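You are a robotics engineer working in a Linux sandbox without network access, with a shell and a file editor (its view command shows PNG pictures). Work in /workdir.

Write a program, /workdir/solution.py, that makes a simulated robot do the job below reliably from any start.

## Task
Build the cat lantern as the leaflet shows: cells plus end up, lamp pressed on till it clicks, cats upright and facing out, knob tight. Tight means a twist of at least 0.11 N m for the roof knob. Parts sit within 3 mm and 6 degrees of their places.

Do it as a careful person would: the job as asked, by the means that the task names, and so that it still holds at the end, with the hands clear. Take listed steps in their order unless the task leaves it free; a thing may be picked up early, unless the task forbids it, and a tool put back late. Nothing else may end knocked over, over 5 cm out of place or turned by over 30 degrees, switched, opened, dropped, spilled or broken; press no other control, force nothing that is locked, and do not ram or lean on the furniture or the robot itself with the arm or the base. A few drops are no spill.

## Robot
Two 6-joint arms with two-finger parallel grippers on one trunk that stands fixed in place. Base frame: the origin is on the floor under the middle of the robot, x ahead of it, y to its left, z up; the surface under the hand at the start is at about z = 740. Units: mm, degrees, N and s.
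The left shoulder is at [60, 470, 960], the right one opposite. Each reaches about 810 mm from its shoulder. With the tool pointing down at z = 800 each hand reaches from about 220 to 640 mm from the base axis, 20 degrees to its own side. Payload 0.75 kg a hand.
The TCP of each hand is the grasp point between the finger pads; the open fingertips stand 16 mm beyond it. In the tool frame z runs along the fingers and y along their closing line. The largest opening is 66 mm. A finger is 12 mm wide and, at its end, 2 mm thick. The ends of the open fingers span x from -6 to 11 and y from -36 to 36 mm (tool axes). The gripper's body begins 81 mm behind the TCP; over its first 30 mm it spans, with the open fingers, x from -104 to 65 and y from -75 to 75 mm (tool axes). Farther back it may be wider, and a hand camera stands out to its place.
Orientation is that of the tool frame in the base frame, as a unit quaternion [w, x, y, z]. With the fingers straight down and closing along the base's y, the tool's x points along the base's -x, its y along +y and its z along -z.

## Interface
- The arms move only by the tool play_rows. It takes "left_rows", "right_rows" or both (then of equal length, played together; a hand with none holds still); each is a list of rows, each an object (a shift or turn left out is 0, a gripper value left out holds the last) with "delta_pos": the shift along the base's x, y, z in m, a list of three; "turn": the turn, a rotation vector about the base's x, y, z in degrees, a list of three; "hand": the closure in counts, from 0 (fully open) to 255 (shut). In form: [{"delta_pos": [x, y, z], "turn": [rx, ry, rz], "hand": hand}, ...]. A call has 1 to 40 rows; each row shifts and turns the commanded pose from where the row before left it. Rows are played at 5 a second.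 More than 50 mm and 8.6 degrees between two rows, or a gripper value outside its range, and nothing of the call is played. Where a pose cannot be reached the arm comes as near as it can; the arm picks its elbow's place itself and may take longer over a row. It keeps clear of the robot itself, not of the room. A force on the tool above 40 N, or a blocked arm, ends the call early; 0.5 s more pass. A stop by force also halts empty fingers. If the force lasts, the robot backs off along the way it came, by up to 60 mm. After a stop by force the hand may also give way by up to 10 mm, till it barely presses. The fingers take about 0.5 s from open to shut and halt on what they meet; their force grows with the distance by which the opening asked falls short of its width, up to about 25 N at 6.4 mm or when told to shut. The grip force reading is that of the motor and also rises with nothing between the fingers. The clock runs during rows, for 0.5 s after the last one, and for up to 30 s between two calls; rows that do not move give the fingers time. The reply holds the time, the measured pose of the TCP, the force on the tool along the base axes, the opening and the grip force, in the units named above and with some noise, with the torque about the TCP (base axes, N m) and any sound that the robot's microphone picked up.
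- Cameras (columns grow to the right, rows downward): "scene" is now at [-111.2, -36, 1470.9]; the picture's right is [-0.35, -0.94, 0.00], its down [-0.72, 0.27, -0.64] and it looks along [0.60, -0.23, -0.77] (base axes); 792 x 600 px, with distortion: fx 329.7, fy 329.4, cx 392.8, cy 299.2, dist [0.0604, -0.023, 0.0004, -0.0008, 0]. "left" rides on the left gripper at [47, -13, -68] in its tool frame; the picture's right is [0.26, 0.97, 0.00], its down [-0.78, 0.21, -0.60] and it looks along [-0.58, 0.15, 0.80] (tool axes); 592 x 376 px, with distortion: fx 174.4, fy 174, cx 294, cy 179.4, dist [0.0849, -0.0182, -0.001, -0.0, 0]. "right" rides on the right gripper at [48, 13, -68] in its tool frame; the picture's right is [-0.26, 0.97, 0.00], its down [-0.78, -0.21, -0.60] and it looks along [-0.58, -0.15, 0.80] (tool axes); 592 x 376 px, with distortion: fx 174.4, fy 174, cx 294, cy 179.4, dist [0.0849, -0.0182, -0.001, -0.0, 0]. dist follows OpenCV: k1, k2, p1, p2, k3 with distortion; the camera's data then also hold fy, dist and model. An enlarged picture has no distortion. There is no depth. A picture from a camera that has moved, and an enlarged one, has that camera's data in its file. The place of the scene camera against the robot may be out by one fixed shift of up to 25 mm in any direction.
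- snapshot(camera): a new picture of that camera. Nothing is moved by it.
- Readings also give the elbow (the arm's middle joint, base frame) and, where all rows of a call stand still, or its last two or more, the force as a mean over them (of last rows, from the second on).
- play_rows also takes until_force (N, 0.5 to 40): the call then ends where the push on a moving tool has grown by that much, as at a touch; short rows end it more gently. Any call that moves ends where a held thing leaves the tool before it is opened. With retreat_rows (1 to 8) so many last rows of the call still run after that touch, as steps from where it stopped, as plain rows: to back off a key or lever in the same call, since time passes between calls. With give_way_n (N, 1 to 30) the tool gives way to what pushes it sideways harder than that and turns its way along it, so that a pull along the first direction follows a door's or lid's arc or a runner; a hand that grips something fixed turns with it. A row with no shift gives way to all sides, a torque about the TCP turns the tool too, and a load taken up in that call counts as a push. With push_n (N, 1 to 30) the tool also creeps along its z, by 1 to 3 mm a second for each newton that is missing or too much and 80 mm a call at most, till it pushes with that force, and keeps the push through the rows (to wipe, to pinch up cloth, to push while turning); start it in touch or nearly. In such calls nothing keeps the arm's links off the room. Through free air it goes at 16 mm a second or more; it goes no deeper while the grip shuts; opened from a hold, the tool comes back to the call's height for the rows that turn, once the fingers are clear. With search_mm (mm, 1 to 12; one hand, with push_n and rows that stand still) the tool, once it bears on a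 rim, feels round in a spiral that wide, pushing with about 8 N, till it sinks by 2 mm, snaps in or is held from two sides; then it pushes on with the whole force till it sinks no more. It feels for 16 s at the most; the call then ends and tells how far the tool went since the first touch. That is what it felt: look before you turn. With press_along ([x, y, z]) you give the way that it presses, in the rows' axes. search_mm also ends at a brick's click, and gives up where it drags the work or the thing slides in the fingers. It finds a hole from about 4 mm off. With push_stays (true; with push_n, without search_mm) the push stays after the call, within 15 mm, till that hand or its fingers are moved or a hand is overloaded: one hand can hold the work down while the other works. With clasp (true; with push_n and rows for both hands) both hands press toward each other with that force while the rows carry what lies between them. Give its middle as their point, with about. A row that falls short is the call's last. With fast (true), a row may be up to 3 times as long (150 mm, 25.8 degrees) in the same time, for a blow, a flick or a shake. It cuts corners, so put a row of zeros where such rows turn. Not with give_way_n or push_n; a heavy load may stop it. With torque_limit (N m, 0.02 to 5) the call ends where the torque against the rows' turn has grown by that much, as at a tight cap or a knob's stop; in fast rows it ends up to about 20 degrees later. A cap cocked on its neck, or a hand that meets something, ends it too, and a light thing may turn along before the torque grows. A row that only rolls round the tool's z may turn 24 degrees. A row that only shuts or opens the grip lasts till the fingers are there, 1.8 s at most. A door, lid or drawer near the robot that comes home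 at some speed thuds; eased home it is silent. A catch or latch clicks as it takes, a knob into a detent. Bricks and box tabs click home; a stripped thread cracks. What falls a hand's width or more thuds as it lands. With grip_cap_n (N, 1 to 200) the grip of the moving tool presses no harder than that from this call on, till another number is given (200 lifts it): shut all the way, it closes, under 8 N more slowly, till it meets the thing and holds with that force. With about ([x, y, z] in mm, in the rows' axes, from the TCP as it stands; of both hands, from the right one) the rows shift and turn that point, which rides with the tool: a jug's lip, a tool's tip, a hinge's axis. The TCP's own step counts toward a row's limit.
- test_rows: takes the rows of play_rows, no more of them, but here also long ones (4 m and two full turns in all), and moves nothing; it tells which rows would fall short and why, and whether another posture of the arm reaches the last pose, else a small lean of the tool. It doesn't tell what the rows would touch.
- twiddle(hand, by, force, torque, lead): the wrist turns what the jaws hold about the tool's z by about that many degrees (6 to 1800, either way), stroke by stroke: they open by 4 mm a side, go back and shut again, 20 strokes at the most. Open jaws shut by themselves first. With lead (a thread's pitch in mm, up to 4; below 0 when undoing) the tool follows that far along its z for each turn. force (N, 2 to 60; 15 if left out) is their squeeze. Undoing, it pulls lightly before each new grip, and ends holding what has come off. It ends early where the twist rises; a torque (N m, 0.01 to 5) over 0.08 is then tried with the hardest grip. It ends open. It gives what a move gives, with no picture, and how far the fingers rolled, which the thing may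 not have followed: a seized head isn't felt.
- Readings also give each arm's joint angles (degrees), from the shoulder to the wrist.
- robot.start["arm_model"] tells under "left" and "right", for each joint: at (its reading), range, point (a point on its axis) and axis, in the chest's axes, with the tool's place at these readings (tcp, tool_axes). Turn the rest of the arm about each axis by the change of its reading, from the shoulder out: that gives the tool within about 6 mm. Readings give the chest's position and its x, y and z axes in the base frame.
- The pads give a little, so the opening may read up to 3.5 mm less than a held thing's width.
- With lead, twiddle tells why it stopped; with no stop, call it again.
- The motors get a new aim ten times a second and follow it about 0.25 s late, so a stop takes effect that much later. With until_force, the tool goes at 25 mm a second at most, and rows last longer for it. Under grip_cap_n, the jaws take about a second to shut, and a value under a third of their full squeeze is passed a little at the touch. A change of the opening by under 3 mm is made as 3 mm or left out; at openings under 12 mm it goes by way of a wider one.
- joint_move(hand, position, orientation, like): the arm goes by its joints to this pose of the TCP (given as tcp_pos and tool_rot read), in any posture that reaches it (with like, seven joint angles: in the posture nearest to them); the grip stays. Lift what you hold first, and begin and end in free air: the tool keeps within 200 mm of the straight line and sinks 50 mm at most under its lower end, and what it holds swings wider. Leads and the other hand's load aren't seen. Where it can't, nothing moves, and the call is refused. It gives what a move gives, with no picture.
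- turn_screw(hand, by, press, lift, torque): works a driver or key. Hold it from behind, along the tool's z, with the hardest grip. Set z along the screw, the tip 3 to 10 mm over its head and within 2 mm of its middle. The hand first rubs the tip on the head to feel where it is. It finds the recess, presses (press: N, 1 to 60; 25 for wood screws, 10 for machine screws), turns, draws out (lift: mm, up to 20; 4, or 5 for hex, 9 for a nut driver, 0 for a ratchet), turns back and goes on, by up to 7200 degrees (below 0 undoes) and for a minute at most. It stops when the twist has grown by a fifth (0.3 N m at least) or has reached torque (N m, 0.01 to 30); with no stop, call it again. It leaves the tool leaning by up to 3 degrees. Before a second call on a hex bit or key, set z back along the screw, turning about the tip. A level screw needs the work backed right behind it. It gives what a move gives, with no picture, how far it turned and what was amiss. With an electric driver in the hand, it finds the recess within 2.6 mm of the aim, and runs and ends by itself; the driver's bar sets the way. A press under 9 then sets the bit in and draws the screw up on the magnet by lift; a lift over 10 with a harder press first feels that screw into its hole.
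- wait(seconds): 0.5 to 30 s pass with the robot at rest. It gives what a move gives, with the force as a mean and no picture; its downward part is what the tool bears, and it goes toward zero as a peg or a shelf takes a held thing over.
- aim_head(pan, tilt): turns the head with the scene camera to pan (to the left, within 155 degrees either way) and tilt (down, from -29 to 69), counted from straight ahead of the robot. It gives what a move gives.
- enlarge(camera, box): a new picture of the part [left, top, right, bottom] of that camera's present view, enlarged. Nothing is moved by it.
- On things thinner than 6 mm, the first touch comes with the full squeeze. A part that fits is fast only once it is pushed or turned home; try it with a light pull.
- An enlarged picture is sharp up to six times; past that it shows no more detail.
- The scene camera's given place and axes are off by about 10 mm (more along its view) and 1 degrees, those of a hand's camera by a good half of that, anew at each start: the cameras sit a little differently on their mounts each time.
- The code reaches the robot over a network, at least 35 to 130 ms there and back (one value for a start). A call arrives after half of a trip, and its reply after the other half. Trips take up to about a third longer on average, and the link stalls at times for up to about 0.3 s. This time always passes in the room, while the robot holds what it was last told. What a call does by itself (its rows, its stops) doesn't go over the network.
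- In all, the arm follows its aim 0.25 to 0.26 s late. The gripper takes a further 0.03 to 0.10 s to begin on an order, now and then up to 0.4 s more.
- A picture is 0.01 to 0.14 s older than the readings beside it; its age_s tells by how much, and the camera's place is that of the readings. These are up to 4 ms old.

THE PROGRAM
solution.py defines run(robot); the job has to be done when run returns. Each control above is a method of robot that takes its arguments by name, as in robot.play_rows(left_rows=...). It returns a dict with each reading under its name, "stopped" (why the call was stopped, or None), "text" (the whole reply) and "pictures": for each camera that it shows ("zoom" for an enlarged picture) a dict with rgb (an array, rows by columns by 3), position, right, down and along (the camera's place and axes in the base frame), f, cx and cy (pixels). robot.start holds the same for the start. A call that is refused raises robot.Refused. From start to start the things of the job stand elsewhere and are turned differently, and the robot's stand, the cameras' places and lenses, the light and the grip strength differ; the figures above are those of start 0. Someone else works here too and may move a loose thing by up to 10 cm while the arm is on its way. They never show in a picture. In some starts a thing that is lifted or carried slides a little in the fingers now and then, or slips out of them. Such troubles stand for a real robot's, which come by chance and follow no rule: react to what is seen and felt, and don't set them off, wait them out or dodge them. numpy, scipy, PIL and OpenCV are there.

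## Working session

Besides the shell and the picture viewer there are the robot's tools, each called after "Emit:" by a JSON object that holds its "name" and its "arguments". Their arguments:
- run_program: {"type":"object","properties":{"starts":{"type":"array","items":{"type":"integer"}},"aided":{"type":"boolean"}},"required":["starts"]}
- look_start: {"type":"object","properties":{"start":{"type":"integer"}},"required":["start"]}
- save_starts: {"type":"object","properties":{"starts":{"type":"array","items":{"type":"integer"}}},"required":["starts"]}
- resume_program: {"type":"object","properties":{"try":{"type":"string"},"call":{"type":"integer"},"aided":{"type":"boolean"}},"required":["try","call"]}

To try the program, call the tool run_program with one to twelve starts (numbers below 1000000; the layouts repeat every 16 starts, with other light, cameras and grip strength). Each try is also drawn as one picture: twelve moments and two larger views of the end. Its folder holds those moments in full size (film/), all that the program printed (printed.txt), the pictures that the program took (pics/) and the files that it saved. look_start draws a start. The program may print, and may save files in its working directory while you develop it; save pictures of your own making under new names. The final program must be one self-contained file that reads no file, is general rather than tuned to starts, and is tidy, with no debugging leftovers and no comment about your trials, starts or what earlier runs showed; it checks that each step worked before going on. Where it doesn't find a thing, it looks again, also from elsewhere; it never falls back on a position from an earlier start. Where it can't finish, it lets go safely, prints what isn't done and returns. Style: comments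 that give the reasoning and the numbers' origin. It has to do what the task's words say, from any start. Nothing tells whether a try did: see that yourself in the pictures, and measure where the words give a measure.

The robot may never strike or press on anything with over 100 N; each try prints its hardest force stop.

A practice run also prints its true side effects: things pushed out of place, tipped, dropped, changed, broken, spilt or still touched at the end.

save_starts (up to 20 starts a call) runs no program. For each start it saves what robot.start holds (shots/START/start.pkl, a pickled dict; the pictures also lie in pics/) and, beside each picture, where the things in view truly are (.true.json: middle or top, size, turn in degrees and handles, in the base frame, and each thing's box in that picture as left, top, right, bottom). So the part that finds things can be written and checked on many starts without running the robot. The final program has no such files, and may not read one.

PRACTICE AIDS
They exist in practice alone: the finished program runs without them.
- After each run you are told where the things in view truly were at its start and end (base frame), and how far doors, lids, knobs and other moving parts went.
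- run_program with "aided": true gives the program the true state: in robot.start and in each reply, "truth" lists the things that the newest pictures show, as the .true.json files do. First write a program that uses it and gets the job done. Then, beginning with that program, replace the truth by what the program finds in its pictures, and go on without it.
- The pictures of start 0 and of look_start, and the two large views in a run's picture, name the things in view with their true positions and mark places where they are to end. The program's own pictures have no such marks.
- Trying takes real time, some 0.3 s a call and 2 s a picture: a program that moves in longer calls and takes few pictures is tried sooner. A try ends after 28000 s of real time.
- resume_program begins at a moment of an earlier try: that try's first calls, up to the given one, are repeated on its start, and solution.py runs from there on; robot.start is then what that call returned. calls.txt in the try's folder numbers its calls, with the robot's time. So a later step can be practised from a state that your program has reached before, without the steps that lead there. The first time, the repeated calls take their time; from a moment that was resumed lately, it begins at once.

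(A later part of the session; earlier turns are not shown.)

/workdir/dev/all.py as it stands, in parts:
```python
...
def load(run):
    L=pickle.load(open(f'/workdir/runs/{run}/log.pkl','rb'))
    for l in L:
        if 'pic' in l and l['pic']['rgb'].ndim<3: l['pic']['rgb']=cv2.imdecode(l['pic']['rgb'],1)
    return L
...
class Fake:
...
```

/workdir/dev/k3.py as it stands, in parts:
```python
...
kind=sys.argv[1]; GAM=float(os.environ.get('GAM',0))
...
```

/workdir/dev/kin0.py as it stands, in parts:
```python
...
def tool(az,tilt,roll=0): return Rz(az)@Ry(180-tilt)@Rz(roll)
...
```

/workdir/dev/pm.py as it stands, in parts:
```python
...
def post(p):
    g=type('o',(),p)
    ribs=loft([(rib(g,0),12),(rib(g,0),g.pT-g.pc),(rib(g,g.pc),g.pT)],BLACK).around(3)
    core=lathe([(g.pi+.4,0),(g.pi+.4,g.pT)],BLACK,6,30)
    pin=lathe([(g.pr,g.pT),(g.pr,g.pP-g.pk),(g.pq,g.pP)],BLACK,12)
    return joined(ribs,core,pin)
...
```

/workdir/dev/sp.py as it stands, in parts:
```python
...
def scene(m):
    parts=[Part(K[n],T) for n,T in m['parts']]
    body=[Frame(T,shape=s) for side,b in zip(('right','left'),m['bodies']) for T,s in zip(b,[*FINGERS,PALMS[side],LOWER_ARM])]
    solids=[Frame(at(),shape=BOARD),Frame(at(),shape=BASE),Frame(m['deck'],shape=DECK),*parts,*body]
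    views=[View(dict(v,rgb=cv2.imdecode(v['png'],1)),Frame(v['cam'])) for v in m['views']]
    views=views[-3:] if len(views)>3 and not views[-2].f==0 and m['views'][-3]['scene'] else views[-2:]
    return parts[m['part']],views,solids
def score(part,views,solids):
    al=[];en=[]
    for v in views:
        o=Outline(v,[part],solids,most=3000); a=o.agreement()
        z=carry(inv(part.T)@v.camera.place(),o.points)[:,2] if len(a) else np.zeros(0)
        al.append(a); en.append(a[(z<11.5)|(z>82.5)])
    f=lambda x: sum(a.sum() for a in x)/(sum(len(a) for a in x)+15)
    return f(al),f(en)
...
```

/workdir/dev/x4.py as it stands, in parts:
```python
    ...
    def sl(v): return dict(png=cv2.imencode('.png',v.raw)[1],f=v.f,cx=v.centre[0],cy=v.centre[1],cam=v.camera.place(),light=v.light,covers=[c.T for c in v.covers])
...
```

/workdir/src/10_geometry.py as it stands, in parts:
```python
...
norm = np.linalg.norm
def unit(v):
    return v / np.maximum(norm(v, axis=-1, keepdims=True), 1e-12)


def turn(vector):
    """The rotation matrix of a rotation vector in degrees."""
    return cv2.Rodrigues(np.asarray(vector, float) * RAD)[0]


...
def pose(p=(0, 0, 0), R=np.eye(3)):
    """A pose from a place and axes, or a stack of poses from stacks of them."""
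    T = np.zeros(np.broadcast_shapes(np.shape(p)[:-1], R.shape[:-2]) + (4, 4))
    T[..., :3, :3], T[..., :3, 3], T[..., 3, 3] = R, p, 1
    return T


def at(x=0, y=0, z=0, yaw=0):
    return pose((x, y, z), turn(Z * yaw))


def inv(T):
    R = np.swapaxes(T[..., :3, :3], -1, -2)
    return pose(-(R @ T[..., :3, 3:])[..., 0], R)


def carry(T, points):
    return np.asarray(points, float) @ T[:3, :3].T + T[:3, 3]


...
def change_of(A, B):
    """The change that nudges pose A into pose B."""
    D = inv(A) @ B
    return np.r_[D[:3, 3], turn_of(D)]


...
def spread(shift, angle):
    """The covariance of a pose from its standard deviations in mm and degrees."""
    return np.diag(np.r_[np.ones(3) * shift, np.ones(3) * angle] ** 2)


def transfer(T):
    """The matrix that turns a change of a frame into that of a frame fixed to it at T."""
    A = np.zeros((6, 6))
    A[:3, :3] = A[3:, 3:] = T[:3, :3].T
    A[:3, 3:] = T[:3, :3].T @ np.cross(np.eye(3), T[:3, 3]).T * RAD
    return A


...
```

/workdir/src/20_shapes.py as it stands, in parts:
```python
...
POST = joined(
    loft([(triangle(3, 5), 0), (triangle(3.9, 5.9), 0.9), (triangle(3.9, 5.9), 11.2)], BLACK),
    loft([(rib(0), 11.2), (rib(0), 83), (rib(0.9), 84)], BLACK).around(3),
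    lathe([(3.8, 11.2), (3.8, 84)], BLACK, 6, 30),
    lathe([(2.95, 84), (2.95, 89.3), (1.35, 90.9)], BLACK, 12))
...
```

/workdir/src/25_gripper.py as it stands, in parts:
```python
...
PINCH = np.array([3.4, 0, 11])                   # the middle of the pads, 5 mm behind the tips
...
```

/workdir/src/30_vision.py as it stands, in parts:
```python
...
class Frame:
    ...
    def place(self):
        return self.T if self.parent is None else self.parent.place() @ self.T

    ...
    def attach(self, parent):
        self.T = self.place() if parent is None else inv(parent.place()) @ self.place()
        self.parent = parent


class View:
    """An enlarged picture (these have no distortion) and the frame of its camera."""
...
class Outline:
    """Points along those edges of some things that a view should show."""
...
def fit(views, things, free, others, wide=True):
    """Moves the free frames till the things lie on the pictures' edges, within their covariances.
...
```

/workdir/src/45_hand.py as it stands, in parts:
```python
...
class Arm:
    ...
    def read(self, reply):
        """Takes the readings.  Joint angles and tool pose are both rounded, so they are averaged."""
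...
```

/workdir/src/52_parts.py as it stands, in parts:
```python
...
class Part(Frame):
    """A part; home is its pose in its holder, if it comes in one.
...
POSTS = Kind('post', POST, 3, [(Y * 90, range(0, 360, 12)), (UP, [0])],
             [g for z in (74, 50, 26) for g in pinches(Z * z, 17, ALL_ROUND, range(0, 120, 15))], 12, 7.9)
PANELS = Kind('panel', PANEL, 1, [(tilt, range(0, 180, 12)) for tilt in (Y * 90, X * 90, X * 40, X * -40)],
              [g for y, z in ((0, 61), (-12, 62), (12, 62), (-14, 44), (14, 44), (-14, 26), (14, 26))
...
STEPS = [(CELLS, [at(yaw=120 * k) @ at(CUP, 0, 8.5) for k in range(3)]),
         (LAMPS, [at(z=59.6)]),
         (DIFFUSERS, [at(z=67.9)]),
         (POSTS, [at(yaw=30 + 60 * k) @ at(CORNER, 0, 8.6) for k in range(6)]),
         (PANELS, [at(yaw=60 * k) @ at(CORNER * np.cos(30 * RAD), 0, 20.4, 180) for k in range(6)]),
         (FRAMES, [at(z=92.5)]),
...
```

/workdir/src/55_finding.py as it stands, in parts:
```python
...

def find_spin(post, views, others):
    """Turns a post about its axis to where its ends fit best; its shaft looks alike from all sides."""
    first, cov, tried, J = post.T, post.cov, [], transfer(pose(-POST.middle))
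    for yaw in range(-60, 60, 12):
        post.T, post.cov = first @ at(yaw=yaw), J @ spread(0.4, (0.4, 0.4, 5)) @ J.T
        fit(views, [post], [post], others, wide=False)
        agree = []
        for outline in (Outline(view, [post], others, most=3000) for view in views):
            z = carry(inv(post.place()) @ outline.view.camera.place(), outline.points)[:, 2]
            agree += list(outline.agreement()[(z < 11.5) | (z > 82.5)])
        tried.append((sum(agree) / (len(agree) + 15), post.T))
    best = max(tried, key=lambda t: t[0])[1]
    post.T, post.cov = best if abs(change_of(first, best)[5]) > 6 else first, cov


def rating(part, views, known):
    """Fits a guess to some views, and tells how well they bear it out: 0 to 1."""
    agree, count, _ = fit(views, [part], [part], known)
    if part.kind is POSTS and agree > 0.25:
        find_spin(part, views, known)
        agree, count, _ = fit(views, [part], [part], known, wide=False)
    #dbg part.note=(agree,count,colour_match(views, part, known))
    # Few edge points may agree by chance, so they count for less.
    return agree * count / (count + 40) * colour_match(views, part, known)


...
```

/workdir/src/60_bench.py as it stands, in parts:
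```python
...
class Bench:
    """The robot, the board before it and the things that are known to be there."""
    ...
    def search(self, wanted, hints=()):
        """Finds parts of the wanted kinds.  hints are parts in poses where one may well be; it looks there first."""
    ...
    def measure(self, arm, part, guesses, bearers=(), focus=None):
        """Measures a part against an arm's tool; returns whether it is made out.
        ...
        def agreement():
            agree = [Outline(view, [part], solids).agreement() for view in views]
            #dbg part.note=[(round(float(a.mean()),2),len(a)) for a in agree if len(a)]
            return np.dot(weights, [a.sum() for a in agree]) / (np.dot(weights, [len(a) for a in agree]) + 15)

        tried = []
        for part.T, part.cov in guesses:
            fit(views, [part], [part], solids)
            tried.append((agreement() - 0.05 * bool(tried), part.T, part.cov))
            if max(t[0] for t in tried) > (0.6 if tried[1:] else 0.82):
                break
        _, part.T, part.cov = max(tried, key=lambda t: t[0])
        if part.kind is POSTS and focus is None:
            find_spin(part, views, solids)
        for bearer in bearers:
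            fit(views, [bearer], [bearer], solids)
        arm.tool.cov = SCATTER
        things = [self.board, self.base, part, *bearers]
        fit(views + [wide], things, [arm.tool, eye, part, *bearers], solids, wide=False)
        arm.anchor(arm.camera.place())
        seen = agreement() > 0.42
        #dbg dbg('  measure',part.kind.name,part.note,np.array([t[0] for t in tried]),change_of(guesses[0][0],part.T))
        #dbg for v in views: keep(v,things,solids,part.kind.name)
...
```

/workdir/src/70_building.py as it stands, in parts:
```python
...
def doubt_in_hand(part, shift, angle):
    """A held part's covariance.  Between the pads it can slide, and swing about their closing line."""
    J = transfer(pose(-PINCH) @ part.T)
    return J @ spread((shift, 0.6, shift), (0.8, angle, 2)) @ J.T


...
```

```bash
cd /workdir && cat dev/collect.py; ls -la keep/*.pkl; cat /tmp/a.txt /tmp/b.txt; python - <<'E'
import re,glob,numpy as np
rows=[]
for f in glob.glob('runs/020_*/out.txt'):
    for l in open(f):
        m=re.search(r'measure (\w+ ?\w*) \[(.*?)\] \[(.*?)\] \[(.*?)\]',l)
        if m:
            t=np.array(m[3].split(),float); c=np.array(m[4].split(),float)
            rows.append((m[1].strip(),t,c,f[9:16],l[:14]))
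print(len(rows))
for k,t,c,f,l in rows:
    if len(t)==3 or np.abs(c[:3]).max()>4: print(f,l,k,t,c)
E
```

```text
# collect.py RUN CALL : replays runs/RUN from the fill that begins at CALL, and saves each measure's views and poses to keep/m_RUN.pkl
import sys,glob,pickle,re,os,cv2
d=glob.glob('/workdir/runs/'+sys.argv[1])[0]; N=int(sys.argv[2]); END=int(sys.argv[3]) if len(sys.argv)>3 else 99999
src=open(d+'/solution.py').read().split('# ---- dev harness')[0]
exec(src); exec(open('/workdir/dev/state.py').read()); ALL=[]
def dbg(*a): pass
def keep(*a): pass
def mark(b): pass
L=pickle.load(open(d+'/log.pkl','rb')); files=sorted(glob.glob(d+'/pics/*_zoom.png'),key=lambda f:int(f.split('/')[-1].split('_')[0]))
class R:
    start=L[0][2]; n=N; k=sum(l[0]=='enlarge' for l in L[:N+1]); Refused=KeyError
    def __getattr__(s,name):
        def g(**k):
            s.n+=1; nm,kk,r=L[s.n]
            if s.n>END: raise SystemExit
            if nm!=name: print('differs at',s.n,k,kk); raise SystemExit
            if name=='enlarge': r=dict(r,pictures={'zoom':dict(r['pictures']['zoom'],rgb=cv2.imread(files[s.k])[...,::-1].copy())}); s.k+=1
            return r
        return g
r=R(); S=pickle.load(open(d+'/states.pkl','rb'))[N]; M=[]
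Builder.survey=lambda self: load_state(self.bench,S)
look=Bench.look; seen=[]
def lk(self,*a,**k): v=look(self,*a,**k); v.png=cv2.imencode('.png',cv2.imread(files[r.k-1])[...,::-1])[1]; seen.append(v); return v
Bench.look=lk; meas=Bench.measure
def ms(self,arm,part,guesses,bearers=(),focus=None):
    seen.clear(); a=meas(self,arm,part,guesses,bearers,focus)
    M.append(dict(bodies=[[b.place() for b in x.body] for x in self.arms],deck=self.deck.T,inhand=part.parent is not None,n=r.n,agree=a,side=arm.side,held=part.parent is arm.tool,kind=part.kind.name,tool=arm.tool.T,width=arm.width,forearm=arm.forearm.T,part=self.parts.index(part),
        parts=[(p.kind.name,p.place()) for p in self.parts],
        views=[dict(png=v.png,f=v.f,cx=v.centre[0],cy=v.centre[1],cam=v.camera.place(),scene=v.camera is not arm.camera) for v in seen]))
    seen.clear(); return a
Bench.measure=ms
try: run(r)
finally: pickle.dump(M,open('/workdir/keep/m_%s.pkl'%sys.argv[1],'wb')); print(len(M),r.n)
-rw-r--r-- 1 agent agent  22634897 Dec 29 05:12 keep/m_018_start32.pkl
-rw-r--r-- 1 agent agent   5858498 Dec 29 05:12 keep/m_018_start36.pkl
-rw-r--r-- 1 agent agent  25866728 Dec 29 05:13 keep/m_018_start39.pkl
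-rw-r--r-- 1 agent agent  25314409 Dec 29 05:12 keep/m_018_start40.pkl
-rw-r--r-- 1 agent agent  32638043 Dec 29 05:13 keep/m_018_start42.pkl
-rw-r--r-- 1 agent agent  49580321 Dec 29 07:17 keep/m_019_start53.pkl
-rw-r--r-- 1 agent agent 133026153 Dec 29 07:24 keep/m_019_start54.pkl
-rw-r--r-- 1 agent agent 104061119 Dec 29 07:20 keep/m_019_start57.pkl
-rw-r--r-- 1 agent agent 118683770 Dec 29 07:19 keep/m_019_start60.pkl
-rw-r--r-- 1 agent agent 122128737 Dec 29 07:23 keep/m_019_start62.pkl
-rw-r--r-- 1 agent agent 107542497 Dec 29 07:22 keep/m_019_start63.pkl
-rw-r--r-- 1 agent agent 122210212 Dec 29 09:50 keep/m_020_start64.pkl
-rw-r--r-- 1 agent agent  46193237 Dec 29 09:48 keep/m_020_start65.pkl
-rw-r--r-- 1 agent agent  52618828 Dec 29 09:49 keep/m_020_start66.pkl
-rw-r--r-- 1 agent agent  39421447 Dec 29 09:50 keep/m_020_start67.pkl
-rw-r--r-- 1 agent agent  46877601 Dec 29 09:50 keep/m_020_start68.pkl
-rw-r--r-- 1 agent agent  45292841 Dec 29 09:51 keep/m_020_start71.pkl
-rw-r--r-- 1 agent agent  51917062 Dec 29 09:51 keep/m_020_start72.pkl
-rw-r--r-- 1 agent agent  47863477 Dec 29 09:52 keep/m_020_start74.pkl
-rw-r--r-- 1 agent agent  49468665 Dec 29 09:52 keep/m_020_start75.pkl
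-rw-r--r-- 1 agent agent  49477509 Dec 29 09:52 keep/m_020_start76.pkl
-rw-r--r-- 1 agent agent  42083837 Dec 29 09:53 keep/m_020_start77.pkl
-rw-r--r-- 1 agent agent  40759427 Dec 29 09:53 keep/m_020_start79.pkl
-rw-r--r-- 1 agent agent   7105318 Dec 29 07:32 keep/sv_018_start32.pkl
-rw-r--r-- 1 agent agent   7176605 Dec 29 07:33 keep/sv_018_start36.pkl
-rw-r--r-- 1 agent agent   7049871 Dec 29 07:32 keep/sv_018_start39.pkl
-rw-r--r-- 1 agent agent   6897845 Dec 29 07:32 keep/sv_018_start40.pkl
-rw-r--r-- 1 agent agent   6519551 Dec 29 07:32 keep/sv_018_start42.pkl
-rw-r--r-- 1 agent agent   6690250 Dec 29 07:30 keep/sv_019_start49.pkl
-rw-r--r-- 1 agent agent   6168816 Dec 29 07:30 keep/sv_019_start50.pkl
-rw-r--r-- 1 agent agent   6479476 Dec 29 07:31 keep/sv_019_start51.pkl
-rw-r--r-- 1 agent agent   6445658 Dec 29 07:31 keep/sv_019_start52.pkl
-rw-r--r-- 1 agent agent   6737157 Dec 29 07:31 keep/sv_019_start53.pkl
-rw-r--r-- 1 agent agent   7634607 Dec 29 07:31 keep/sv_019_start54.pkl
-rw-r--r-- 1 agent agent   6218614 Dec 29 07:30 keep/sv_019_start57.pkl
-rw-r--r-- 1 agent agent   6676425 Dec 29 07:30 keep/sv_019_start59.pkl
-rw-r--r-- 1 agent agent   6268902 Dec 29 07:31 keep/sv_019_start60.pkl
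-rw-r--r-- 1 agent agent   6697653 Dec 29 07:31 keep/sv_019_start61.pkl
-rw-r--r-- 1 agent agent   7333902 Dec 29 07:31 keep/sv_019_start62.pkl
-rw-r--r-- 1 agent agent   6261093 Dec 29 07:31 keep/sv_019_start63.pkl
64 [('corner post', array([-187.,   35.,   -6.]), 90), ('cat panel', array([-47.,  96.,   1.]), 90)]
71 [('corner post', array([46., 68., 19.]), 107), ('cat panel', array([-54., 161.,   1.]), 90), ('cat panel', array([ 49., 261.,  41.]), 42), ('cat panel', array([105., 308.,  41.]), 38)]
1779
start76  209.1 #97   m cell [0.66 0.67] [ 1.18 -0.32  4.47 -0.46 -2.24  1.1 ]
start76  487.2 #296    post [0.51 0.45 0.45] [ 1.27 -0.17  0.31 -0.54 -0.77 -0.9 ]
start76  490.4 #301    post [0.51 0.47 0.46] [-0.01  0.2   0.    0.17  0.    0.03]
start76  496.4 #307    post [0.49 0.45 0.44] [-0.01  0.46  0.17  0.61 -0.15 -0.1 ]
start76  654.8 #428    post [0.56 0.5  0.5 ] [ 0.02  0.14  0.44  0.37 -0.37  0.86]
start76  658.0 #433    post [0.55 0.5  0.5 ] [-0.02  0.12  0.26  0.42 -0.12  0.11]
start76  665.9 #440    post [0.46 0.41 0.41] [ 0.07  0.24 -0.06  0.02  0.    0.03]
start76  697.2 #463    post [0.52 0.47 0.47] [ 0.62 -0.02  0.52 -0.29 -0.4   0.03]
start76  700.4 #468    post [0.49 0.44 0.44] [-0.14  0.07  0.11  0.17 -0.05  0.27]
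start76  706.6 #474    post [0.48 0.44 0.43] [-0.58 -0.22  0.18  0.    0.24 -0.17]
start72 1305.4 #901    roof [0.57 0.4  0.37] [ 0.17 -0.19 -0.06 -0.4   0.04 -0.11]
start66  513.8 #316    post [0.58 0.53 0.52] [-0.34  0.38  0.14  0.12 -0.19 -0.24]
start66  560.1 #361    post [0.6  0.55 0.55] [ 0.04  0.21 -0.09  0.05  0.04  0.3 ]
start66  733.3 #490    post [0.54 0.47 0.48] [ 0.64 -0.57 -0.26 -1.18 -0.49 -0.13]
start66  736.4 #495    post [0.54 0.49 0.49] [-0.09  0.06 -0.13 -0.02  0.07 -0.  ]
start66  739.4 #500    post [0.52 0.47 0.47] [-0.02  0.14 -0.02  0.32 -0.01  0.1 ]
start66  746.6 #507    post [0.49 0.43 0.43] [-0.06 -0.02  0.08  0.07  0.03 -0.14]
start64  622.3 #373    post [0.45 0.41 0.41] [-1.38 -0.56 -0.19 -0.76  0.37  1.81]
start64  625.4 #378    post [0.5  0.46 0.46] [ 0.04  0.21  0.47  0.02 -0.51 -0.5 ]
start64  637.8 #388    post [0.5  0.45 0.45] [ 0.22  0.29 -0.03  0.25 -0.15  0.23]
start64  649.9 #398    post [0.52 0.47 0.47] [-0.48  0.55  0.05  0.39  0.25  0.7 ]
start64  662.2 #408    post [0.51 0.47 0.48] [-0.01  0.09  0.04  0.03  0.01  0.05]
start64  674.2 #418    post [0.52 0.47 0.48] [ 0.55 -0.23 -0.17 -0.11 -0.28 -0.18]
start64  685.8 #428    post [0.54 0.49 0.48] [-0.44  0.15  0.14  0.13  0.44  0.04]
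start64  688.8 #433    post [0.52 0.48 0.48] [ 0.    0.04 -0.01 -0.01 -0.18 -0.11]
start64  703.0 #443    post [0.47 0.39 0.4 ] [ 0.37 -0.3  -0.17 -0.19 -0.05  0.19]
start64  706.1 #448    post [0.53 0.47 0.47] [-0.11  0.2   0.28  0.12 -0.1  -0.72]
start64  718.6 #458    post [0.52 0.47 0.44] [ 0.23  0.04 -0.1   0.04 -0.2   0.18]
start64  730.2 #468    post [0.52 0.46 0.46] [-0.33  0.19  0.08  0.12  0.22  0.61]
start64  733.3 #473    post [0.5  0.45 0.45] [-0.24  0.01  0.09 -0.02  0.15 -0.29]
start64  745.9 #483    post [0.51 0.47 0.47] [ 0.05  0.02 -0.03  0.03 -0.   -0.35]
start64  758.1 #493    post [0.54 0.49 0.48] [-0.16  0.12 -0.04  0.11  0.17 -0.06]
start64  769.7 #503    post [0.53 0.48 0.49] [-0.02  0.03  0.09  0.03  0.01 -0.24]
start64  784.3 #513    post [0.46 0.4  0.4 ] [ 0.07 -0.1  -0.11 -0.05  0.09  0.81]
start64  787.4 #518    post [0.51 0.47 0.43] [-0.4   0.25  0.14  0.1   0.06 -0.22]
start64  799.6 #528    post [0.52 0.47 0.47] [ 0.18 -0.03  0.05  0.04 -0.03 -0.13]
start64  811.6 #538    post [0.51 0.49 0.48] [-0.19  0.08 -0.04  0.05  0.16  0.27]
start64  823.5 #548    post [0.52 0.47 0.47] [ 0.05 -0.06 -0.04 -0.03 -0.01 -0.67]
start64  835.0 #558    post [0.51 0.45 0.46] [-0.15  0.16 -0.06  0.14  0.04  0.85]
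start64  846.5 #568    post [0.54 0.48 0.49] [ 0.2  -0.13  0.22 -0.1  -0.06 -0.34]
start64  849.5 #573    post [0.53 0.48 0.48] [ 0.08  0.   -0.15 -0.04 -0.21  0.36]
start64  864.9 #583    post [0.5  0.44 0.45] [-0.41 -0.14 -0.43  0.16  1.04 -1.48]
start64  914.2 #611    post [0.58 0.53 0.53] [ 0.11  0.03 -0.05 -0.03 -0.12  1.51]
start64  917.3 #616    post [0.52 0.46 0.48] [-0.04 -0.41  0.07 -0.35  0.08 -0.32]
start64  928.3 #626    post [0.56 0.48 0.48] [ 0.19 -1.09 -0.5  -0.46 -0.08  0.12]
start64  939.7 #636    post [0.53 0.48 0.49] [-0.01  0.4   0.28  0.11 -0.   -0.24]
start64  951.2 #646    post [0.56 0.51 0.5 ] [-0.07  0.4   0.03  0.32  0.07  0.08]
start64  961.9 #656    post [0.55 0.5  0.5 ] [ 0.1  -0.36 -0.3  -0.14 -0.06  0.3 ]
start64  973.0 #666    post [0.56 0.52 0.51] [ 0.01  0.32  0.12  0.14  0.01 -0.28]
start64  984.4 #676    post [0.55 0.5  0.5 ] [ 0.03 -0.37 -0.24 -0.13 -0.02  0.28]
start64 1006.8 #687    post [0.54 0.5  0.5 ] [-0.23  0.54  0.39  0.44  0.29  0.23]
start64 1010.0 #692    post [0.49 0.43 0.44] [ 0.07  0.13  0.39  0.17 -0.11  0.03]
start64 1021.5 #702    post [0.5  0.45 0.45] [-0.02 -0.77 -0.18 -1.1  -0.1   0.21]
start64 1032.7 #712    post [0.48 0.43 0.43] [ 0.2  -0.71  0.15 -1.09 -0.31  0.07]
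start64 1044.3 #722    post [0.52 0.47 0.47] [ 0.16  0.01 -0.15 -0.2  -0.22 -0.51]
start64 1055.8 #732    post [0.46 0.41 0.41] [ 0.12 -0.45  0.46 -0.74 -0.2   0.77]
start64 1067.6 #742    post [0.49 0.45 0.44] [-0.09 -0.02 -0.32 -0.14  0.03  0.03]
start64 1078.8 #752    post [0.53 0.47 0.47] [-0.   -0.2  -0.08 -0.04  0.05 -0.49]
start64 1095.6 #762    post [0.58 0.53 0.53] [ 0.25 -0.35  0.55 -1.48 -0.55 -0.65]
start64 1177.6 #822    post [0.57 0.5  0.5 ] [ 0.96  1.24  0.8   0.92 -0.75  0.7 ]
start64 1749.1 #1257   roof [0.28 0.72] [ 0.35 -0.08 -8.74 -0.62 -1.06  0.32]
start65  572.3 #354    post [0.58 0.53 0.54] [ 0.62 -0.25 -0.62  0.05 -0.63 -0.56]
start65  580.8 #365    post [0.57 0.52 0.51] [ 0.07 -0.22 -0.09 -0.24 -0.12  0.32]
start65  730.7 #490    post [0.6  0.56 0.56] [-0.55  0.77  0.42  0.74  0.18  0.06]
start65 1231.4 #861    top frame [0.59 0.54 0.53] [-0.68 -0.41  0.07 -0.11  0.13 -0.  ]
start68  667.1 #429    post [0.56 0.52 0.52] [ 0.28  0.18  0.67  0.46 -0.56 -0.6 ]
start68  675.2 #440    post [0.58 0.53 0.53] [-0.03  0.05 -0.01 -0.01  0.06  0.44]
start68  752.4 #496    post [0.53 0.47 0.46] [-0.69  0.13  0.11 -0.16  0.55  0.16]
start68  755.2 #501    post [0.51 0.46 0.46] [ 0.01  0.05  0.05  0.17 -0.02  0.07]
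start68  759.0 #506    post [0.5  0.45 0.45] [-0.01 -0.47  0.58 -0.41  0.03 -0.02]
start77  535.2 #368    post [0.59 0.53 0.53] [ 0.45 -0.16 -0.23 -0.15 -0.47 -0.04]
start77  564.4 #391    post [0.53 0.49 0.48] [-1.51  1.63  0.05  1.33  1.45  0.81]
start77  567.2 #396    post [0.6  0.55 0.55] [-0.18  0.1  -0.02  0.    0.07  0.02]
start77  573.9 #403    post [0.49 0.44 0.45] [-0.2   0.1  -0.06  0.08  0.15  0.03]
start77  606.3 #425    post [0.53 0.48 0.49] [-0.53  0.02  0.09  0.13 -0.    0.19]
start77  609.2 #430    post [0.53 0.47 0.47] [ 0.1   0.13  0.19  0.23 -0.31  0.38]
start77  616.3 #437    post [0.51 0.46 0.46] [ 0.66  0.46  0.17  0.46 -0.68  0.15]
start77  746.3 #530    panel [0.74 0.76] [ 0.5  -2.2  -4.33 -1.23  0.14 -0.05]
start79  400.5 #251    post [0.54 0.49 0.49] [ 0.5  -0.43 -0.17 -0.42 -0.41 -0.82]
start79  403.2 #256    post [0.56 0.5  0.5 ] [-0.    0.16  0.04  0.19 -0.04  0.02]
start79  410.0 #263    post [0.54 0.48 0.49] [-0.38 -0.35  0.04 -0.12  0.17  0.01]
start79  528.4 #356    post [0.59 0.55 0.55] [ 0.81 -0.23 -0.23 -0.41 -0.57 -0.28]
start79  604.8 #424    post [0.53 0.48 0.48] [-0.64  0.51 -0.19  0.32  0.31  0.33]
start79  607.7 #429    post [0.51 0.46 0.46] [ 0.    0.05  0.14  0.14 -0.14  0.07]
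start79  614.6 #436    post [0.47 0.42 0.42] [ 1.    0.39  0.11  0.32 -0.82  0.22]
start71  455.2 #281    post [0.59 0.55 0.54] [-0.03  0.06  0.07  0.03  0.04 -0.15]
start71  523.7 #336    post [0.59 0.53 0.54] [ 0.56  0.3   0.35  0.36 -0.37  0.18]
start74  212.1 #88   m cell [0.68 0.77] [-0.03  0.81  4.35  2.07 -0.08  2.48]
start74  497.0 #305    post [0.5  0.46 0.45] [ 0.49  0.02  0.25 -0.1  -0.34 -0.9 ]
start74  500.1 #310    post [0.46 0.41 0.41] [-0.49 -0.21 -0.05 -0.21  0.38  0.14]
start74  504.6 #316    post [0.45 0.4  0.4 ] [-0.9  -0.49  0.12 -0.67  1.23 -0.11]
start74  690.0 #477    post [0.55 0.5  0.5 ] [-0.45  0.82  0.04  0.56  0.25  0.31]
start74  692.8 #482    post [0.53 0.48 0.48] [-0.04  0.03  0.26  0.23 -0.19  0.12]
start74  699.6 #489    post [0.49 0.44 0.44] [ 0.66  0.02  0.01  0.03 -0.52  0.26]
start75  594.7 #396    post [0.47 0.42 0.42] [-1.08  1.   -0.78  0.6   0.84  0.89]
start75  676.0 #464    post [0.57 0.52 0.52] [ 0.46 -0.4   1.41  0.03 -0.8   0.56]
start75  678.9 #469    post [0.56 0.5  0.51] [ 0.4   0.29 -0.15  0.05 -0.11 -0.27]
start75  684.0 #475    post [0.55 0.51 0.51] [ 3.61  2.88  0.02  2.14 -2.71  0.08]
start75  718.7 #497    post [0.53 0.5  0.46] [-0.16  0.73 -0.42 -0.34 -0.17 -0.58]
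start75  729.5 #513    post [0.57 0.52 0.53] [ 0.33 -0.65 -0.02 -0.22 -0.15 -0.01]
start67  478.8 #285    post [0.59 0.54 0.54] [ 0.88 -0.58  0.28 -0.68 -0.63 -0.88]
start67  481.6 #290    post [0.59 0.53 0.53] [-0.    0.2  -0.01  0.19 -0.02  0.02]
start67  486.9 #296    post [0.49 0.51 0.51] [ 0.79  1.26  0.18  1.14 -0.7   0.07]
start67  515.3 #318    post [0.59 0.54 0.54] [ 0.05  0.64 -0.09  0.49 -0.1   0.01]
start67  641.1 #421    post [0.57 0.44 0.53] [ 0.77  0.85  0.11  2.64 -1.91  1.71]
start67  644.0 #426    post [0.56 0.51 0.51] [-0.01  0.15  0.03  0.15  0.02 -0.03]
start67  648.0 #431    post [0.51 0.45 0.46] [-0.02 -0.03  0.04  0.04 -0.    0.06]
start67  675.1 #452    post [0.56 0.5  0.5 ] [-0.1  -0.48 -2.03 -0.14 -0.47  0.32]
start67  678.0 #457    post [0.51 0.46 0.46] [-0.04  0.12  0.09  0.17 -0.04  0.09]
start67  681.8 #462    post [0.51 0.46 0.46] [-0.44 -0.48  0.05 -0.35  0.3  -0.  ]
start67  725.7 #490    panel [0.83] [ 0.59  4.84 -1.93  3.6  -0.31  0.28]
start67 1083.5 #782    roof [0.36 0.67] [ 0.05 -0.05 -7.    0.01  0.02 -0.11]
```

```bash
cd /workdir && cat dev/sp.py; cat /tmp/a.txt /tmp/b.txt; sed -n 626,700p runs/019_start51/out.txt | grep measure | cut -c1-170 | head -20; grep -n "#4[4-7][0-9] " runs/020_start67/out.txt | cut -c1-170
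```

```text
from all import *
K={k.name:k for k,_ in STEPS}
def scene(m):
    parts=[Part(K[n],T) for n,T in m['parts']]
    body=[Frame(T,shape=s) for side,b in zip(('right','left'),m['bodies']) for T,s in zip(b,[*FINGERS,PALMS[side],LOWER_ARM])]
    solids=[Frame(at(),shape=BOARD),Frame(at(),shape=BASE),Frame(m['deck'],shape=DECK),*parts,*body]
    views=[View(dict(v,rgb=cv2.imdecode(v['png'],1)),Frame(v['cam'])) for v in m['views']]
    views=views[-3:] if len(views)>3 and not views[-2].f==0 and m['views'][-3]['scene'] else views[-2:]
    return parts[m['part']],views,solids
def score(part,views,solids):
    al=[];en=[]
    for v in views:
        o=Outline(v,[part],solids,most=3000); a=o.agreement()
        z=carry(inv(part.T)@v.camera.place(),o.points)[:,2] if len(a) else np.zeros(0)
        al.append(a); en.append(a[(z<11.5)|(z>82.5)])
    f=lambda x: sum(a.sum() for a in x)/(sum(len(a) for a in x)+15)
    return f(al),f(en)
if __name__=='__main__':
  R=[]
  for run in sys.argv[1:]:
    M=pickle.load(open(f'../keep/m_020_start{run}.pkl','rb')); last=None
    for m in M:
        if m['kind']!='post' or not m['inhand']: continue
        part,views,solids=scene(m); T0=part.T
        if len(views)==3: continue
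        S=[]
        for yaw in range(-60,60,12):
            part.T=T0@at(yaw=yaw); part.cov=transfer(pose(-Z*45))@spread(.4,(.4,.4,5))@transfer(pose(-Z*45)).T
            fit(views,[part],[part],solids,wide=False); S.append((*score(part,views,solids),change_of(T0,part.T)[5]))
        S=np.array(S); R.append((run,m['n'],m['held'],S))
        print(run,m['n'],'held' if m['held'] else 'take','all best %4.0f %.2f (0: %.2f)'%(S[S[:,0].argmax(),2],S[:,0].max(),S[5,0]),' ends best %4.0f %.2f (0: %.2f)'%(S[S[:,1].argmax(),2],S[:,1].max(),S[5,1]),flush=True)
  pickle.dump(R,open('/tmp/sp_%s.pkl'%sys.argv[1],'wb'))
64 [('corner post', array([-187.,   35.,   -6.]), 90), ('cat panel', array([-47.,  96.,   1.]), 90)]
71 [('corner post', array([46., 68., 19.]), 107), ('cat panel', array([-54., 161.,   1.]), 90), ('cat panel', array([ 49., 261.,  41.]), 42), ('cat panel', array([105., 308.,  41.]), 38)]
 893.4 #701   measure post [(0.42, 544)] [-0.27 -0.17 -0.06 -0.3   0.41  0.13]
 893.4 #704   measure post [(0.42, 546)] [-0.32 -0.25 -0.03 -0.44  0.5   0.21]
 904.8 #708   measure post [(0.44, 549)] [-0.45 -0.46 -0.04 -0.47  0.49  0.18]
 907.5 #713   measure post [(0.44, 544), (0.49, 225)] [ 0.4   0.44  0.01  0.18 -0.21 -0.04]
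 919.0 #723   measure post [(0.43, 545), (0.47, 223)] [ 0.03 -0.05  0.06  0.2  -0.21  0.02]
 930.8 #733   measure post [(0.43, 545), (0.47, 233)] [ 0.29  0.23 -0.    0.39 -0.45  0.11]
 942.1 #743   measure post [(0.41, 546), (0.48, 241)] [ 0.05  0.04 -0.04 -0.05  0.02  0.04]
 953.1 #753   measure post [(0.41, 547), (0.46, 221)] [-0.06 -0.05  0.07 -0.08  0.1   0.06]
 953.1 #757   measure post [(0.41, 548), (0.47, 223)] [-0.09 -0.07  0.02 -0.11  0.14  0.05]
 963.9 #761   measure post [(0.43, 555)] [-0.78 -0.85 -0.05 -0.7   0.67  0.21]
 963.9 #764   measure post [(0.42, 554)] [-0.73 -0.83 -0.1  -0.73  0.68  0.17]
 977.2 #768   measure post [(0.58, 254), (0.38, 529)] [-3.6  -4.05 -0.08 -2.19  2.02  0.05]
 977.2 #771   measure post [(0.59, 263), (0.37, 532)] [-3.61 -4.03 -0.15 -2.31  2.15  0.1 ]
371: 659.1 #440 travel left 2 [-31.64  36.36  76.96 -24.05  41.84  40.77] 
372: 662.7 #442   tool left 0.66 555 [ 0.38  0.28  0.61  0.06 -0.04 -0.09]
373: 662.7 #444   measure post [(0.63, 278), (0.66, 518)] [0.63 0.58] [ 0.11  0.08  0.56  0.13 -0.08 -0.42]
374: 667.5 #446   reached [0. 0. 0.] [-0.36  1.11  0.12  0.09  0.09 -0.2 ] [ 1.6 -0.5 -1.4]
375: 668.5 #447 gripped post 15.60 [-0.67  1.31  0.03 -0.    0.02 -0.19] [-0.5 -0.2  1.1]
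376: 670.5 #448 bring left 2.66 0 inf inf
377: 670.5 #448 travel left 3 [-53.61  52.21  46.85  -6.94  51.52   7.69] 
378: 675.1 #450   tool left 0.71 392 [-0.32 -0.16  0.05  0.01  0.03 -0.08]
379: 675.1 #452   measure post [(0.61, 109), (0.56, 522)] [0.56 0.5  0.5 ] [-0.1  -0.48 -2.03 -0.14 -0.47  0.32]
380: 678.0 #453   down 17 0 [ 2.34 -0.37  0.42] [ 2.8 -2.8 -2.4]
381: 678.0 #454   tool left 0.69 389 [ 0.2   0.1   0.33  0.08 -0.03 -0.09]
382: 678.0 #457   measure post [(0.51, 97), (0.54, 525), (0.51, 300)] [0.51 0.46 0.46] [-0.04  0.12  0.09  0.17 -0.04  0.09]
383: 678.0 #457   line [ 0.35  2.12  0.    0.48 -0.18 -0.04] 17.18
384: 681.8 #458   down 8.40 0 [-0.25 -0.24 -1.71] [ 6.1 -8.2 -1.7]
385: 681.8 #459   tool left 0.66 424 [-0.59  0.8  -0.03  0.11 -0.03 -0.18]
386: 681.8 #462   measure post [(0.3, 93), (0.5, 517), (0.56, 293)] [0.51 0.46 0.46] [-0.44 -0.48  0.05 -0.35  0.3  -0.  ]
387: 681.8 #462   line [ 0.04  0.11  0.   -0.66  0.24  0.02] 7.38
388: 684.9 #463   down 0.00 0 [ 1.73 -1.76  0.7 ] [ 13.1 -17.5   1.8]
389: 686.5 #464   down -1 2 [ 1.11 -0.87  2.11] [ 2.5 -3.6 -1.6]
390: 688.1 #465   down -1 5 [ 0.93 -0.5   3.  ] [-9.7 12.6 -1.9]
391: 691.7 #468   board 0.82 [-0.34 -0.28  0.    0.   -0.    0.02]
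392: 691.7 #469   tool left 0.68 458 [-0.75  0.08  0.46  0.01 -0.25  0.16]
393: 691.7 #471   measure post [(0.45, 236), (0.58, 460)] [0.55 0.49] [-0.16 -0.03  0.05 -0.02  0.12 -0.02]
394: 691.7 #471 SEATED post [-0.16 -0.03  0.05 -0.02  0.12 -0.02]
395: 691.7 #471   mem 280
396: 691.7 #471 CHOSE panel [ -6.39 325.    35.47] left tilt 45.00 [ 0.  0. 61.]
397: 699.2 #472 travel left 3 [-41.71  45.08  72.5   26.78  97.32  43.02] 
398: 704.5 #474   tool left 0.76 283 [-0.05 -2.17  1.55  0.41  0.09  0.07]
399: 704.5 #476   measure panel [(0.96, 152), (0.98, 226)] [0.94] [-0.13  0.04  0.28 -0.07  1.19  0.06]
400: 706.5 #478   tool left 0.76 278 [-0.13  0.11  0.72  0.27 -0.03  0.2 ]
```

```bash
cd /workdir && cat > dev/sz.py <<'E'
from sp import *
R=[]
for run in sys.argv[1:]:
    M=pickle.load(open(f'../keep/m_020_start{run}.pkl','rb'))
    for m in M:
        if m['kind']!='post' or not m['held']: continue
        part,views,solids=scene(m); T0=part.T
        dz=np.arange(-24,13,1.); S=[]
        for d in dz:
            part.T=T0@at(z=d); S.append(score(part,views,solids))
        S=np.array(S); R.append((run,m['n'],len(views),S)); k=24; far=np.abs(dz)>2.5
        print(run,m['n'],len(views),'all: best %3.0f at0 %.2f far %.2f'%(dz[S[:,0].argmax()],S[k,0],S[far,0].max()),' ends: best %3.0f at0 %.2f far %.2f (%3.0f)'%(dz[S[:,1].argmax()],S[k,1],S[far,1].max(),dz[far][S[far,1].argmax()]),flush=True)
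pickle.dump(R,open('/tmp/sz_%s.pkl'%sys.argv[1],'wb'))
E
cd dev && timeout 550 python sz.py 67 76 74; cat /tmp/a.txt /tmp/b.txt
```

```text
67 285 2 all: best   0 at0 0.61 far 0.46  ends: best   0 at0 0.56 far 0.15 (  3)
67 290 3 all: best   0 at0 0.59 far 0.49  ends: best   0 at0 0.47 far 0.18 (  4)
67 296 3 all: best   0 at0 0.56 far 0.49  ends: best   0 at0 0.42 far 0.18 (  4)
67 318 2 all: best   0 at0 0.59 far 0.43  ends: best   0 at0 0.55 far 0.17 (  3)
67 323 3 all: best   0 at0 0.63 far 0.48  ends: best   0 at0 0.56 far 0.18 (  3)
67 329 3 all: best   0 at0 0.59 far 0.48  ends: best   0 at0 0.52 far 0.16 (-15)
67 354 2 all: best   0 at0 0.66 far 0.53  ends: best   0 at0 0.51 far 0.22 (  3)
67 359 3 all: best   0 at0 0.70 far 0.60  ends: best   0 at0 0.49 far 0.18 ( -5)
67 365 3 all: best   0 at0 0.70 far 0.61  ends: best   0 at0 0.43 far 0.17 (  3)
67 387 2 all: best   0 at0 0.72 far 0.56  ends: best   0 at0 0.54 far 0.18 (  3)
67 392 3 all: best   0 at0 0.72 far 0.59  ends: best   0 at0 0.55 far 0.20 ( 10)
67 398 3 all: best   0 at0 0.71 far 0.60  ends: best   0 at0 0.53 far 0.23 (  4)
67 421 2 all: best   0 at0 0.61 far 0.45  ends: best   0 at0 0.56 far 0.14 ( -6)
67 426 3 all: best   0 at0 0.58 far 0.45  ends: best   0 at0 0.51 far 0.16 (  4)
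67 431 3 all: best   0 at0 0.51 far 0.43  ends: best   0 at0 0.40 far 0.15 ( 11)
67 452 2 all: best   0 at0 0.56 far 0.41  ends: best   0 at0 0.55 far 0.16 (  3)
67 457 3 all: best   0 at0 0.51 far 0.38  ends: best   0 at0 0.50 far 0.13 (  3)
67 462 3 all: best   0 at0 0.49 far 0.42  ends: best   0 at0 0.40 far 0.14 ( -4)
76 296 2 all: best   0 at0 0.52 far 0.39  ends: best   0 at0 0.49 far 0.18 (  3)
76 301 3 all: best   0 at0 0.50 far 0.38  ends: best   0 at0 0.45 far 0.16 (  3)
76 307 3 all: best   0 at0 0.49 far 0.44  ends: best   0 at0 0.38 far 0.15 (  3)
76 328 2 all: best   0 at0 0.62 far 0.49  ends: best   0 at0 0.49 far 0.15 (  4)
76 333 3 all: best   0 at0 0.66 far 0.52  ends: best   0 at0 0.53 far 0.17 ( 12)
76 340 3 all: best   0 at0 0.66 far 0.54  ends: best   0 at0 0.46 far 0.14 ( 11)
76 362 2 all: best   0 at0 0.71 far 0.56  ends: best   0 at0 0.55 far 0.19 (  3)
76 367 3 all: best   0 at0 0.71 far 0.61  ends: best   0 at0 0.52 far 0.18 (  3)
76 373 3 all: best   0 at0 0.69 far 0.60  ends: best   0 at0 0.45 far 0.18 (  3)
76 395 2 all: best   0 at0 0.65 far 0.53  ends: best   0 at0 0.48 far 0.20 (  4)
76 400 3 all: best   0 at0 0.68 far 0.56  ends: best   0 at0 0.50 far 0.22 ( 12)
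76 407 3 all: best   0 at0 0.64 far 0.52  ends: best   0 at0 0.50 far 0.20 (  4)
76 428 2 all: best   0 at0 0.58 far 0.46  ends: best   0 at0 0.45 far 0.14 ( -3)
76 433 3 all: best   0 at0 0.54 far 0.45  ends: best   0 at0 0.45 far 0.17 (  3)
76 440 3 all: best   0 at0 0.49 far 0.42  ends: best   0 at0 0.36 far 0.11 ( -3)
76 463 2 all: best   0 at0 0.52 far 0.40  ends: best   0 at0 0.50 far 0.17 ( -3)
76 468 3 all: best   0 at0 0.48 far 0.36  ends: best   0 at0 0.48 far 0.16 (-11)
76 474 3 all: best   0 at0 0.49 far 0.40  ends: best   0 at0 0.40 far 0.12 (  3)
74 305 2 all: best   0 at0 0.51 far 0.37  ends: best   0 at0 0.53 far 0.21 (  8)
74 310 3 all: best   0 at0 0.44 far 0.37  ends: best   0 at0 0.43 far 0.19 ( 10)
74 316 3 all: best   0 at0 0.44 far 0.34  ends: best   0 at0 0.47 far 0.16 ( -3)
74 337 2 all: best   0 at0 0.70 far 0.49  ends: best   0 at0 0.60 far 0.23 (  3)
74 342 3 all: best   0 at0 0.76 far 0.57  ends: best   0 at0 0.62 far 0.21 ( -3)
74 347 3 all: best   0 at0 0.72 far 0.57  ends: best   0 at0 0.54 far 0.20 (-15)
74 368 2 all: best   0 at0 0.66 far 0.45  ends: best   0 at0 0.55 far 0.20 ( -3)
74 373 3 all: best   0 at0 0.71 far 0.54  ends: best   0 at0 0.54 far 0.20 (-24)
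74 380 3 all: best   0 at0 0.71 far 0.56  ends: best   0 at0 0.54 far 0.23 ( -3)
74 401 2 all: best   0 at0 0.70 far 0.51  ends: best   0 at0 0.55 far 0.14 (  3)
74 406 3 all: best   0 at0 0.66 far 0.53  ends: best   0 at0 0.45 far 0.13 (-16)
74 416 3 all: best   0 at0 0.67 far 0.57  ends: best   0 at0 0.45 far 0.16 ( -4)
74 422 3 all: best   0 at0 0.67 far 0.58  ends: best   0 at0 0.46 far 0.14 ( -3)
74 444 2 all: best   0 at0 0.63 far 0.50  ends: best   0 at0 0.56 far 0.21 ( 10)
74 449 3 all: best   0 at0 0.64 far 0.51  ends: best   0 at0 0.53 far 0.22 (  9)
74 456 3 all: best   0 at0 0.60 far 0.46  ends: best   0 at0 0.51 far 0.22 ( 10)
74 477 2 all: best   0 at0 0.56 far 0.43  ends: best   0 at0 0.49 far 0.18 (  3)
74 482 3 all: best   0 at0 0.52 far 0.43  ends: best   0 at0 0.42 far 0.20 ( -5)
74 489 3 all: best   0 at0 0.47 far 0.42  ends: best   0 at0 0.43 far 0.22 (  4)
64 [('corner post', array([-187.,   35.,   -6.]), 90), ('cat panel', array([-47.,  96.,   1.]), 90)]
    panel 0.51 [  0.65 274.     0.94] [-137.88   26.97   23.34] tilt 85 
    panel 0.41 [  0.52 252.     0.95] [-99.59 176.62  23.31] tilt 89 
    panel 0.37 [  0.47 272.     0.9 ] [-138.06   44.6    27.74] tilt 41 
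    panel 0.36 [  0.45 248.     0.97] [-117.01  313.69   23.45] tilt 88 
    panel 0.35 [  0.51 135.     0.94] [  1.32 227.41  23.28] tilt 90 
    110 s
71 [('corner post', array([46., 68., 19.]), 107), ('cat panel', array([-54., 161.,   1.]), 90), ('cat panel', array([ 49., 261.,  41.]), 42), ('cat panel', array([105., 308.,  41.]), 38)]
    panel 0.79 [  0.96 283.     1.  ] [-54.02 160.37   1.46] tilt 89 TRUE 0.8
    panel 0.76 [  0.91 289.     0.95] [ 48.83 261.43  40.97] tilt 42 TRUE 0.5
    panel 0.70 [  0.93 240.     0.88] [105.06 307.43  41.29] tilt 38 TRUE 0.6
    panel 0.49 [  0.66 268.     0.9 ] [ 48.33 277.01  42.69] tilt 46 
    panel 0.49 [  0.65 216.     0.89] [121.84 306.99  27.44] tilt 35 
    110 s
```

```bash
cd /workdir && cat /tmp/a.txt /tmp/b.txt; pkill -f s5.py; python - <<'E'
def sub(f,a,b,n=1):
    s=open('src/'+f).read(); assert s.count(a)==n,(f,a,s.count(a)); open('src/'+f,'w').write(s.replace(a,b))
sub('52_parts.py',"[(tilt, range(0, 180, 12)) for tilt in (Y * 90, X * 90, X * 40, X * -40)]","[(Y * 90, range(0, 180, 12))]")
s=open('src/55_finding.py').read()
a=s.index('def find_spin'); b=s.index('def rating')
s=s[:a]+'''def ends_agreement(post, views, others):
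    """The share of the edges at a post's ends that the views bear out.  Its shaft looks alike all round and all along."""
    agree = []
    for outline in (Outline(view, [post], others, most=3000) for view in views):
        z = carry(inv(post.place()) @ outline.view.camera.place(), outline.points)[:, 2]
        agree += list(outline.agreement()[(z < 11.5) | (z > 82.5)])
    return sum(agree) / (len(agree) + 15)


def find_slide(post, views, others):
    """Shifts a post along its axis to where its ends fit clearly better, if there is such a place."""
    first, tried = post.T, []
    for shift in range(-24, 13):
        post.T = first @ at(z=shift)
        tried.append((ends_agreement(post, views, others) - 0.08 * bool(shift), post.T))
    post.T = max(tried, key=lambda t: t[0])[1]


def find_spin(post, views, others):
    """Turns a post about its axis to where its ends fit best."""
    first, cov, tried, J = post.T, post.cov, [], transfer(pose(-POST.middle))
    for yaw in range(-60, 60, 12):
        post.T, post.cov = first @ at(yaw=yaw), J @ spread(0.4, (0.4, 0.4, 5)) @ J.T
        fit(views, [post], [post], others, wide=False)
        tried.append((ends_agreement(post, views, others), post.T))
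    best = max(tried, key=lambda t: t[0])[1]
    post.T, post.cov = best if abs(change_of(first, best)[5]) > 6 else first, cov


'''+s[b:]
open('src/55_finding.py','w').write(s)
sub('60_bench.py','''        if part.kind is POSTS and focus is None:
            find_spin(part, views, solids)
''','''        if part.kind is POSTS:
            find_slide(part, views, solids)
            if focus is None:
                find_spin(part, views, solids)
''')
E
cat > dev/sl.py <<'E'
# offline: how well does Bench.measure follow a slide in the fingers?  sl.py kinds runs...
from all import *
K={k.name:k for k,_ in STEPS}; kinds=sys.argv[1].split(','); rnd=np.random.default_rng(1)
for run in sys.argv[2:]:
    M=pickle.load(open(glob.glob(f'../keep/m_0*_start{run}.pkl')[0],'rb')); b=Bench(Fake(int(run)%16)); cnt={}
    for m in M:
        if not m['held'] or m['kind'] not in kinds: continue
        cnt[m['kind']]=cnt.get(m['kind'],0)+1
        if cnt[m['kind']]%3!=1 and m['kind'] in('post','panel'): continue
        arm=b.arms[m['side']=='left']; b.deck.T=m['deck']
        for a,B in zip(b.arms,m['bodies']):
            a.tool.T=B[2]; a.forearm.T=B[3]
            for f,T in zip(a.fingers,B): f.T=inv(B[2])@T
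        b.parts=[Part(K[n],T) for n,T in m['parts']]; part=b.parts[m['part']]; part.attach(arm.tool); T0=part.T; tool=arm.tool.T
        k=max(i for i,v in enumerate(m['views']) if v['scene']); vs=[m['views'][0]]+m['views'][k:]
        arm.camera.T=inv(tool)@vs[-1]['cam']; b.eye.T=vs[1]['cam']
        b.locate_tool=lambda *a:True; arm.anchor=lambda *a:None; out=[]
        for d,ang in ((0,0),(4,2),(8,5),(12,8),(20,0)):
            it=iter(vs); b.look=lambda a,*x,**k:(lambda v:View(dict(v,rgb=cv2.imdecode(v['png'],1)),b.eye if v['scene'] else arm.camera))(next(it))
            arm.tool.T=tool; down=unit(tool[2,:3]*[1,0,1])
            part.T=pose(PINCH+down*d,turn(Y*ang*rnd.choice([-1,1])))@pose(-PINCH)@T0
            g=[(part.T,doubt_in_hand(part,*x)) for x in ((0.7,0.8),(2,4),(5,14))]
            seen=b.measure(arm,part,g,(),np.zeros((1,3)) if len(vs)>3 else None); e=change_of(tool@T0,part.place())
            out.append('%s%.1f/%.1f'%('' if seen else '!',norm(e[:3]),norm(e[3:5] if part.kind.folds==24 else e[3:])))
        print(run,m['n'],m['kind'],len(vs),out,flush=True)
E
cd dev; (timeout 560 python sl.py post,cell 76 67 > /tmp/a.txt 2>&1 &); timeout 560 python sl.py 'panel,lamp,diffuser,top frame,roof,knob' 54 > /tmp/b.txt 2>&1; cat /tmp/a.txt /tmp/b.txt
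```

```text
64 [('corner post', array([-187.,   35.,   -6.]), 90), ('cat panel', array([-47.,  96.,   1.]), 90)]
    panel 0.51 [  0.65 274.     0.94] [-137.88   26.97   23.34] tilt 85 
    panel 0.41 [  0.52 252.     0.95] [-99.59 176.62  23.31] tilt 89 
    panel 0.37 [  0.47 272.     0.9 ] [-138.06   44.6    27.74] tilt 41 
    panel 0.36 [  0.45 248.     0.97] [-117.01  313.69   23.45] tilt 88 
    panel 0.35 [  0.51 135.     0.94] [  1.32 227.41  23.28] tilt 90 
    110 s
71 [('corner post', array([46., 68., 19.]), 107), ('cat panel', array([-54., 161.,   1.]), 90), ('cat panel', array([ 49., 261.,  41.]), 42), ('cat panel', array([105., 308.,  41.]), 38)]
    panel 0.79 [  0.96 283.     1.  ] [-54.02 160.37   1.46] tilt 89 TRUE 0.8
    panel 0.76 [  0.91 289.     0.95] [ 48.83 261.43  40.97] tilt 42 TRUE 0.5
    panel 0.70 [  0.93 240.     0.88] [105.06 307.43  41.29] tilt 38 TRUE 0.6
    panel 0.49 [  0.66 268.     0.9 ] [ 48.33 277.01  42.69] tilt 46 
    panel 0.49 [  0.65 216.     0.89] [121.84 306.99  27.44] tilt 35 
    110 s
Traceback (most recent call last):
  File "/workdir/dev/sl.py", line 10, in <module>
    arm=b.arms[m['side']=='left']; b.deck.T=m['deck']
                                            ~^^^^^^^^
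KeyError: 'deck'
```

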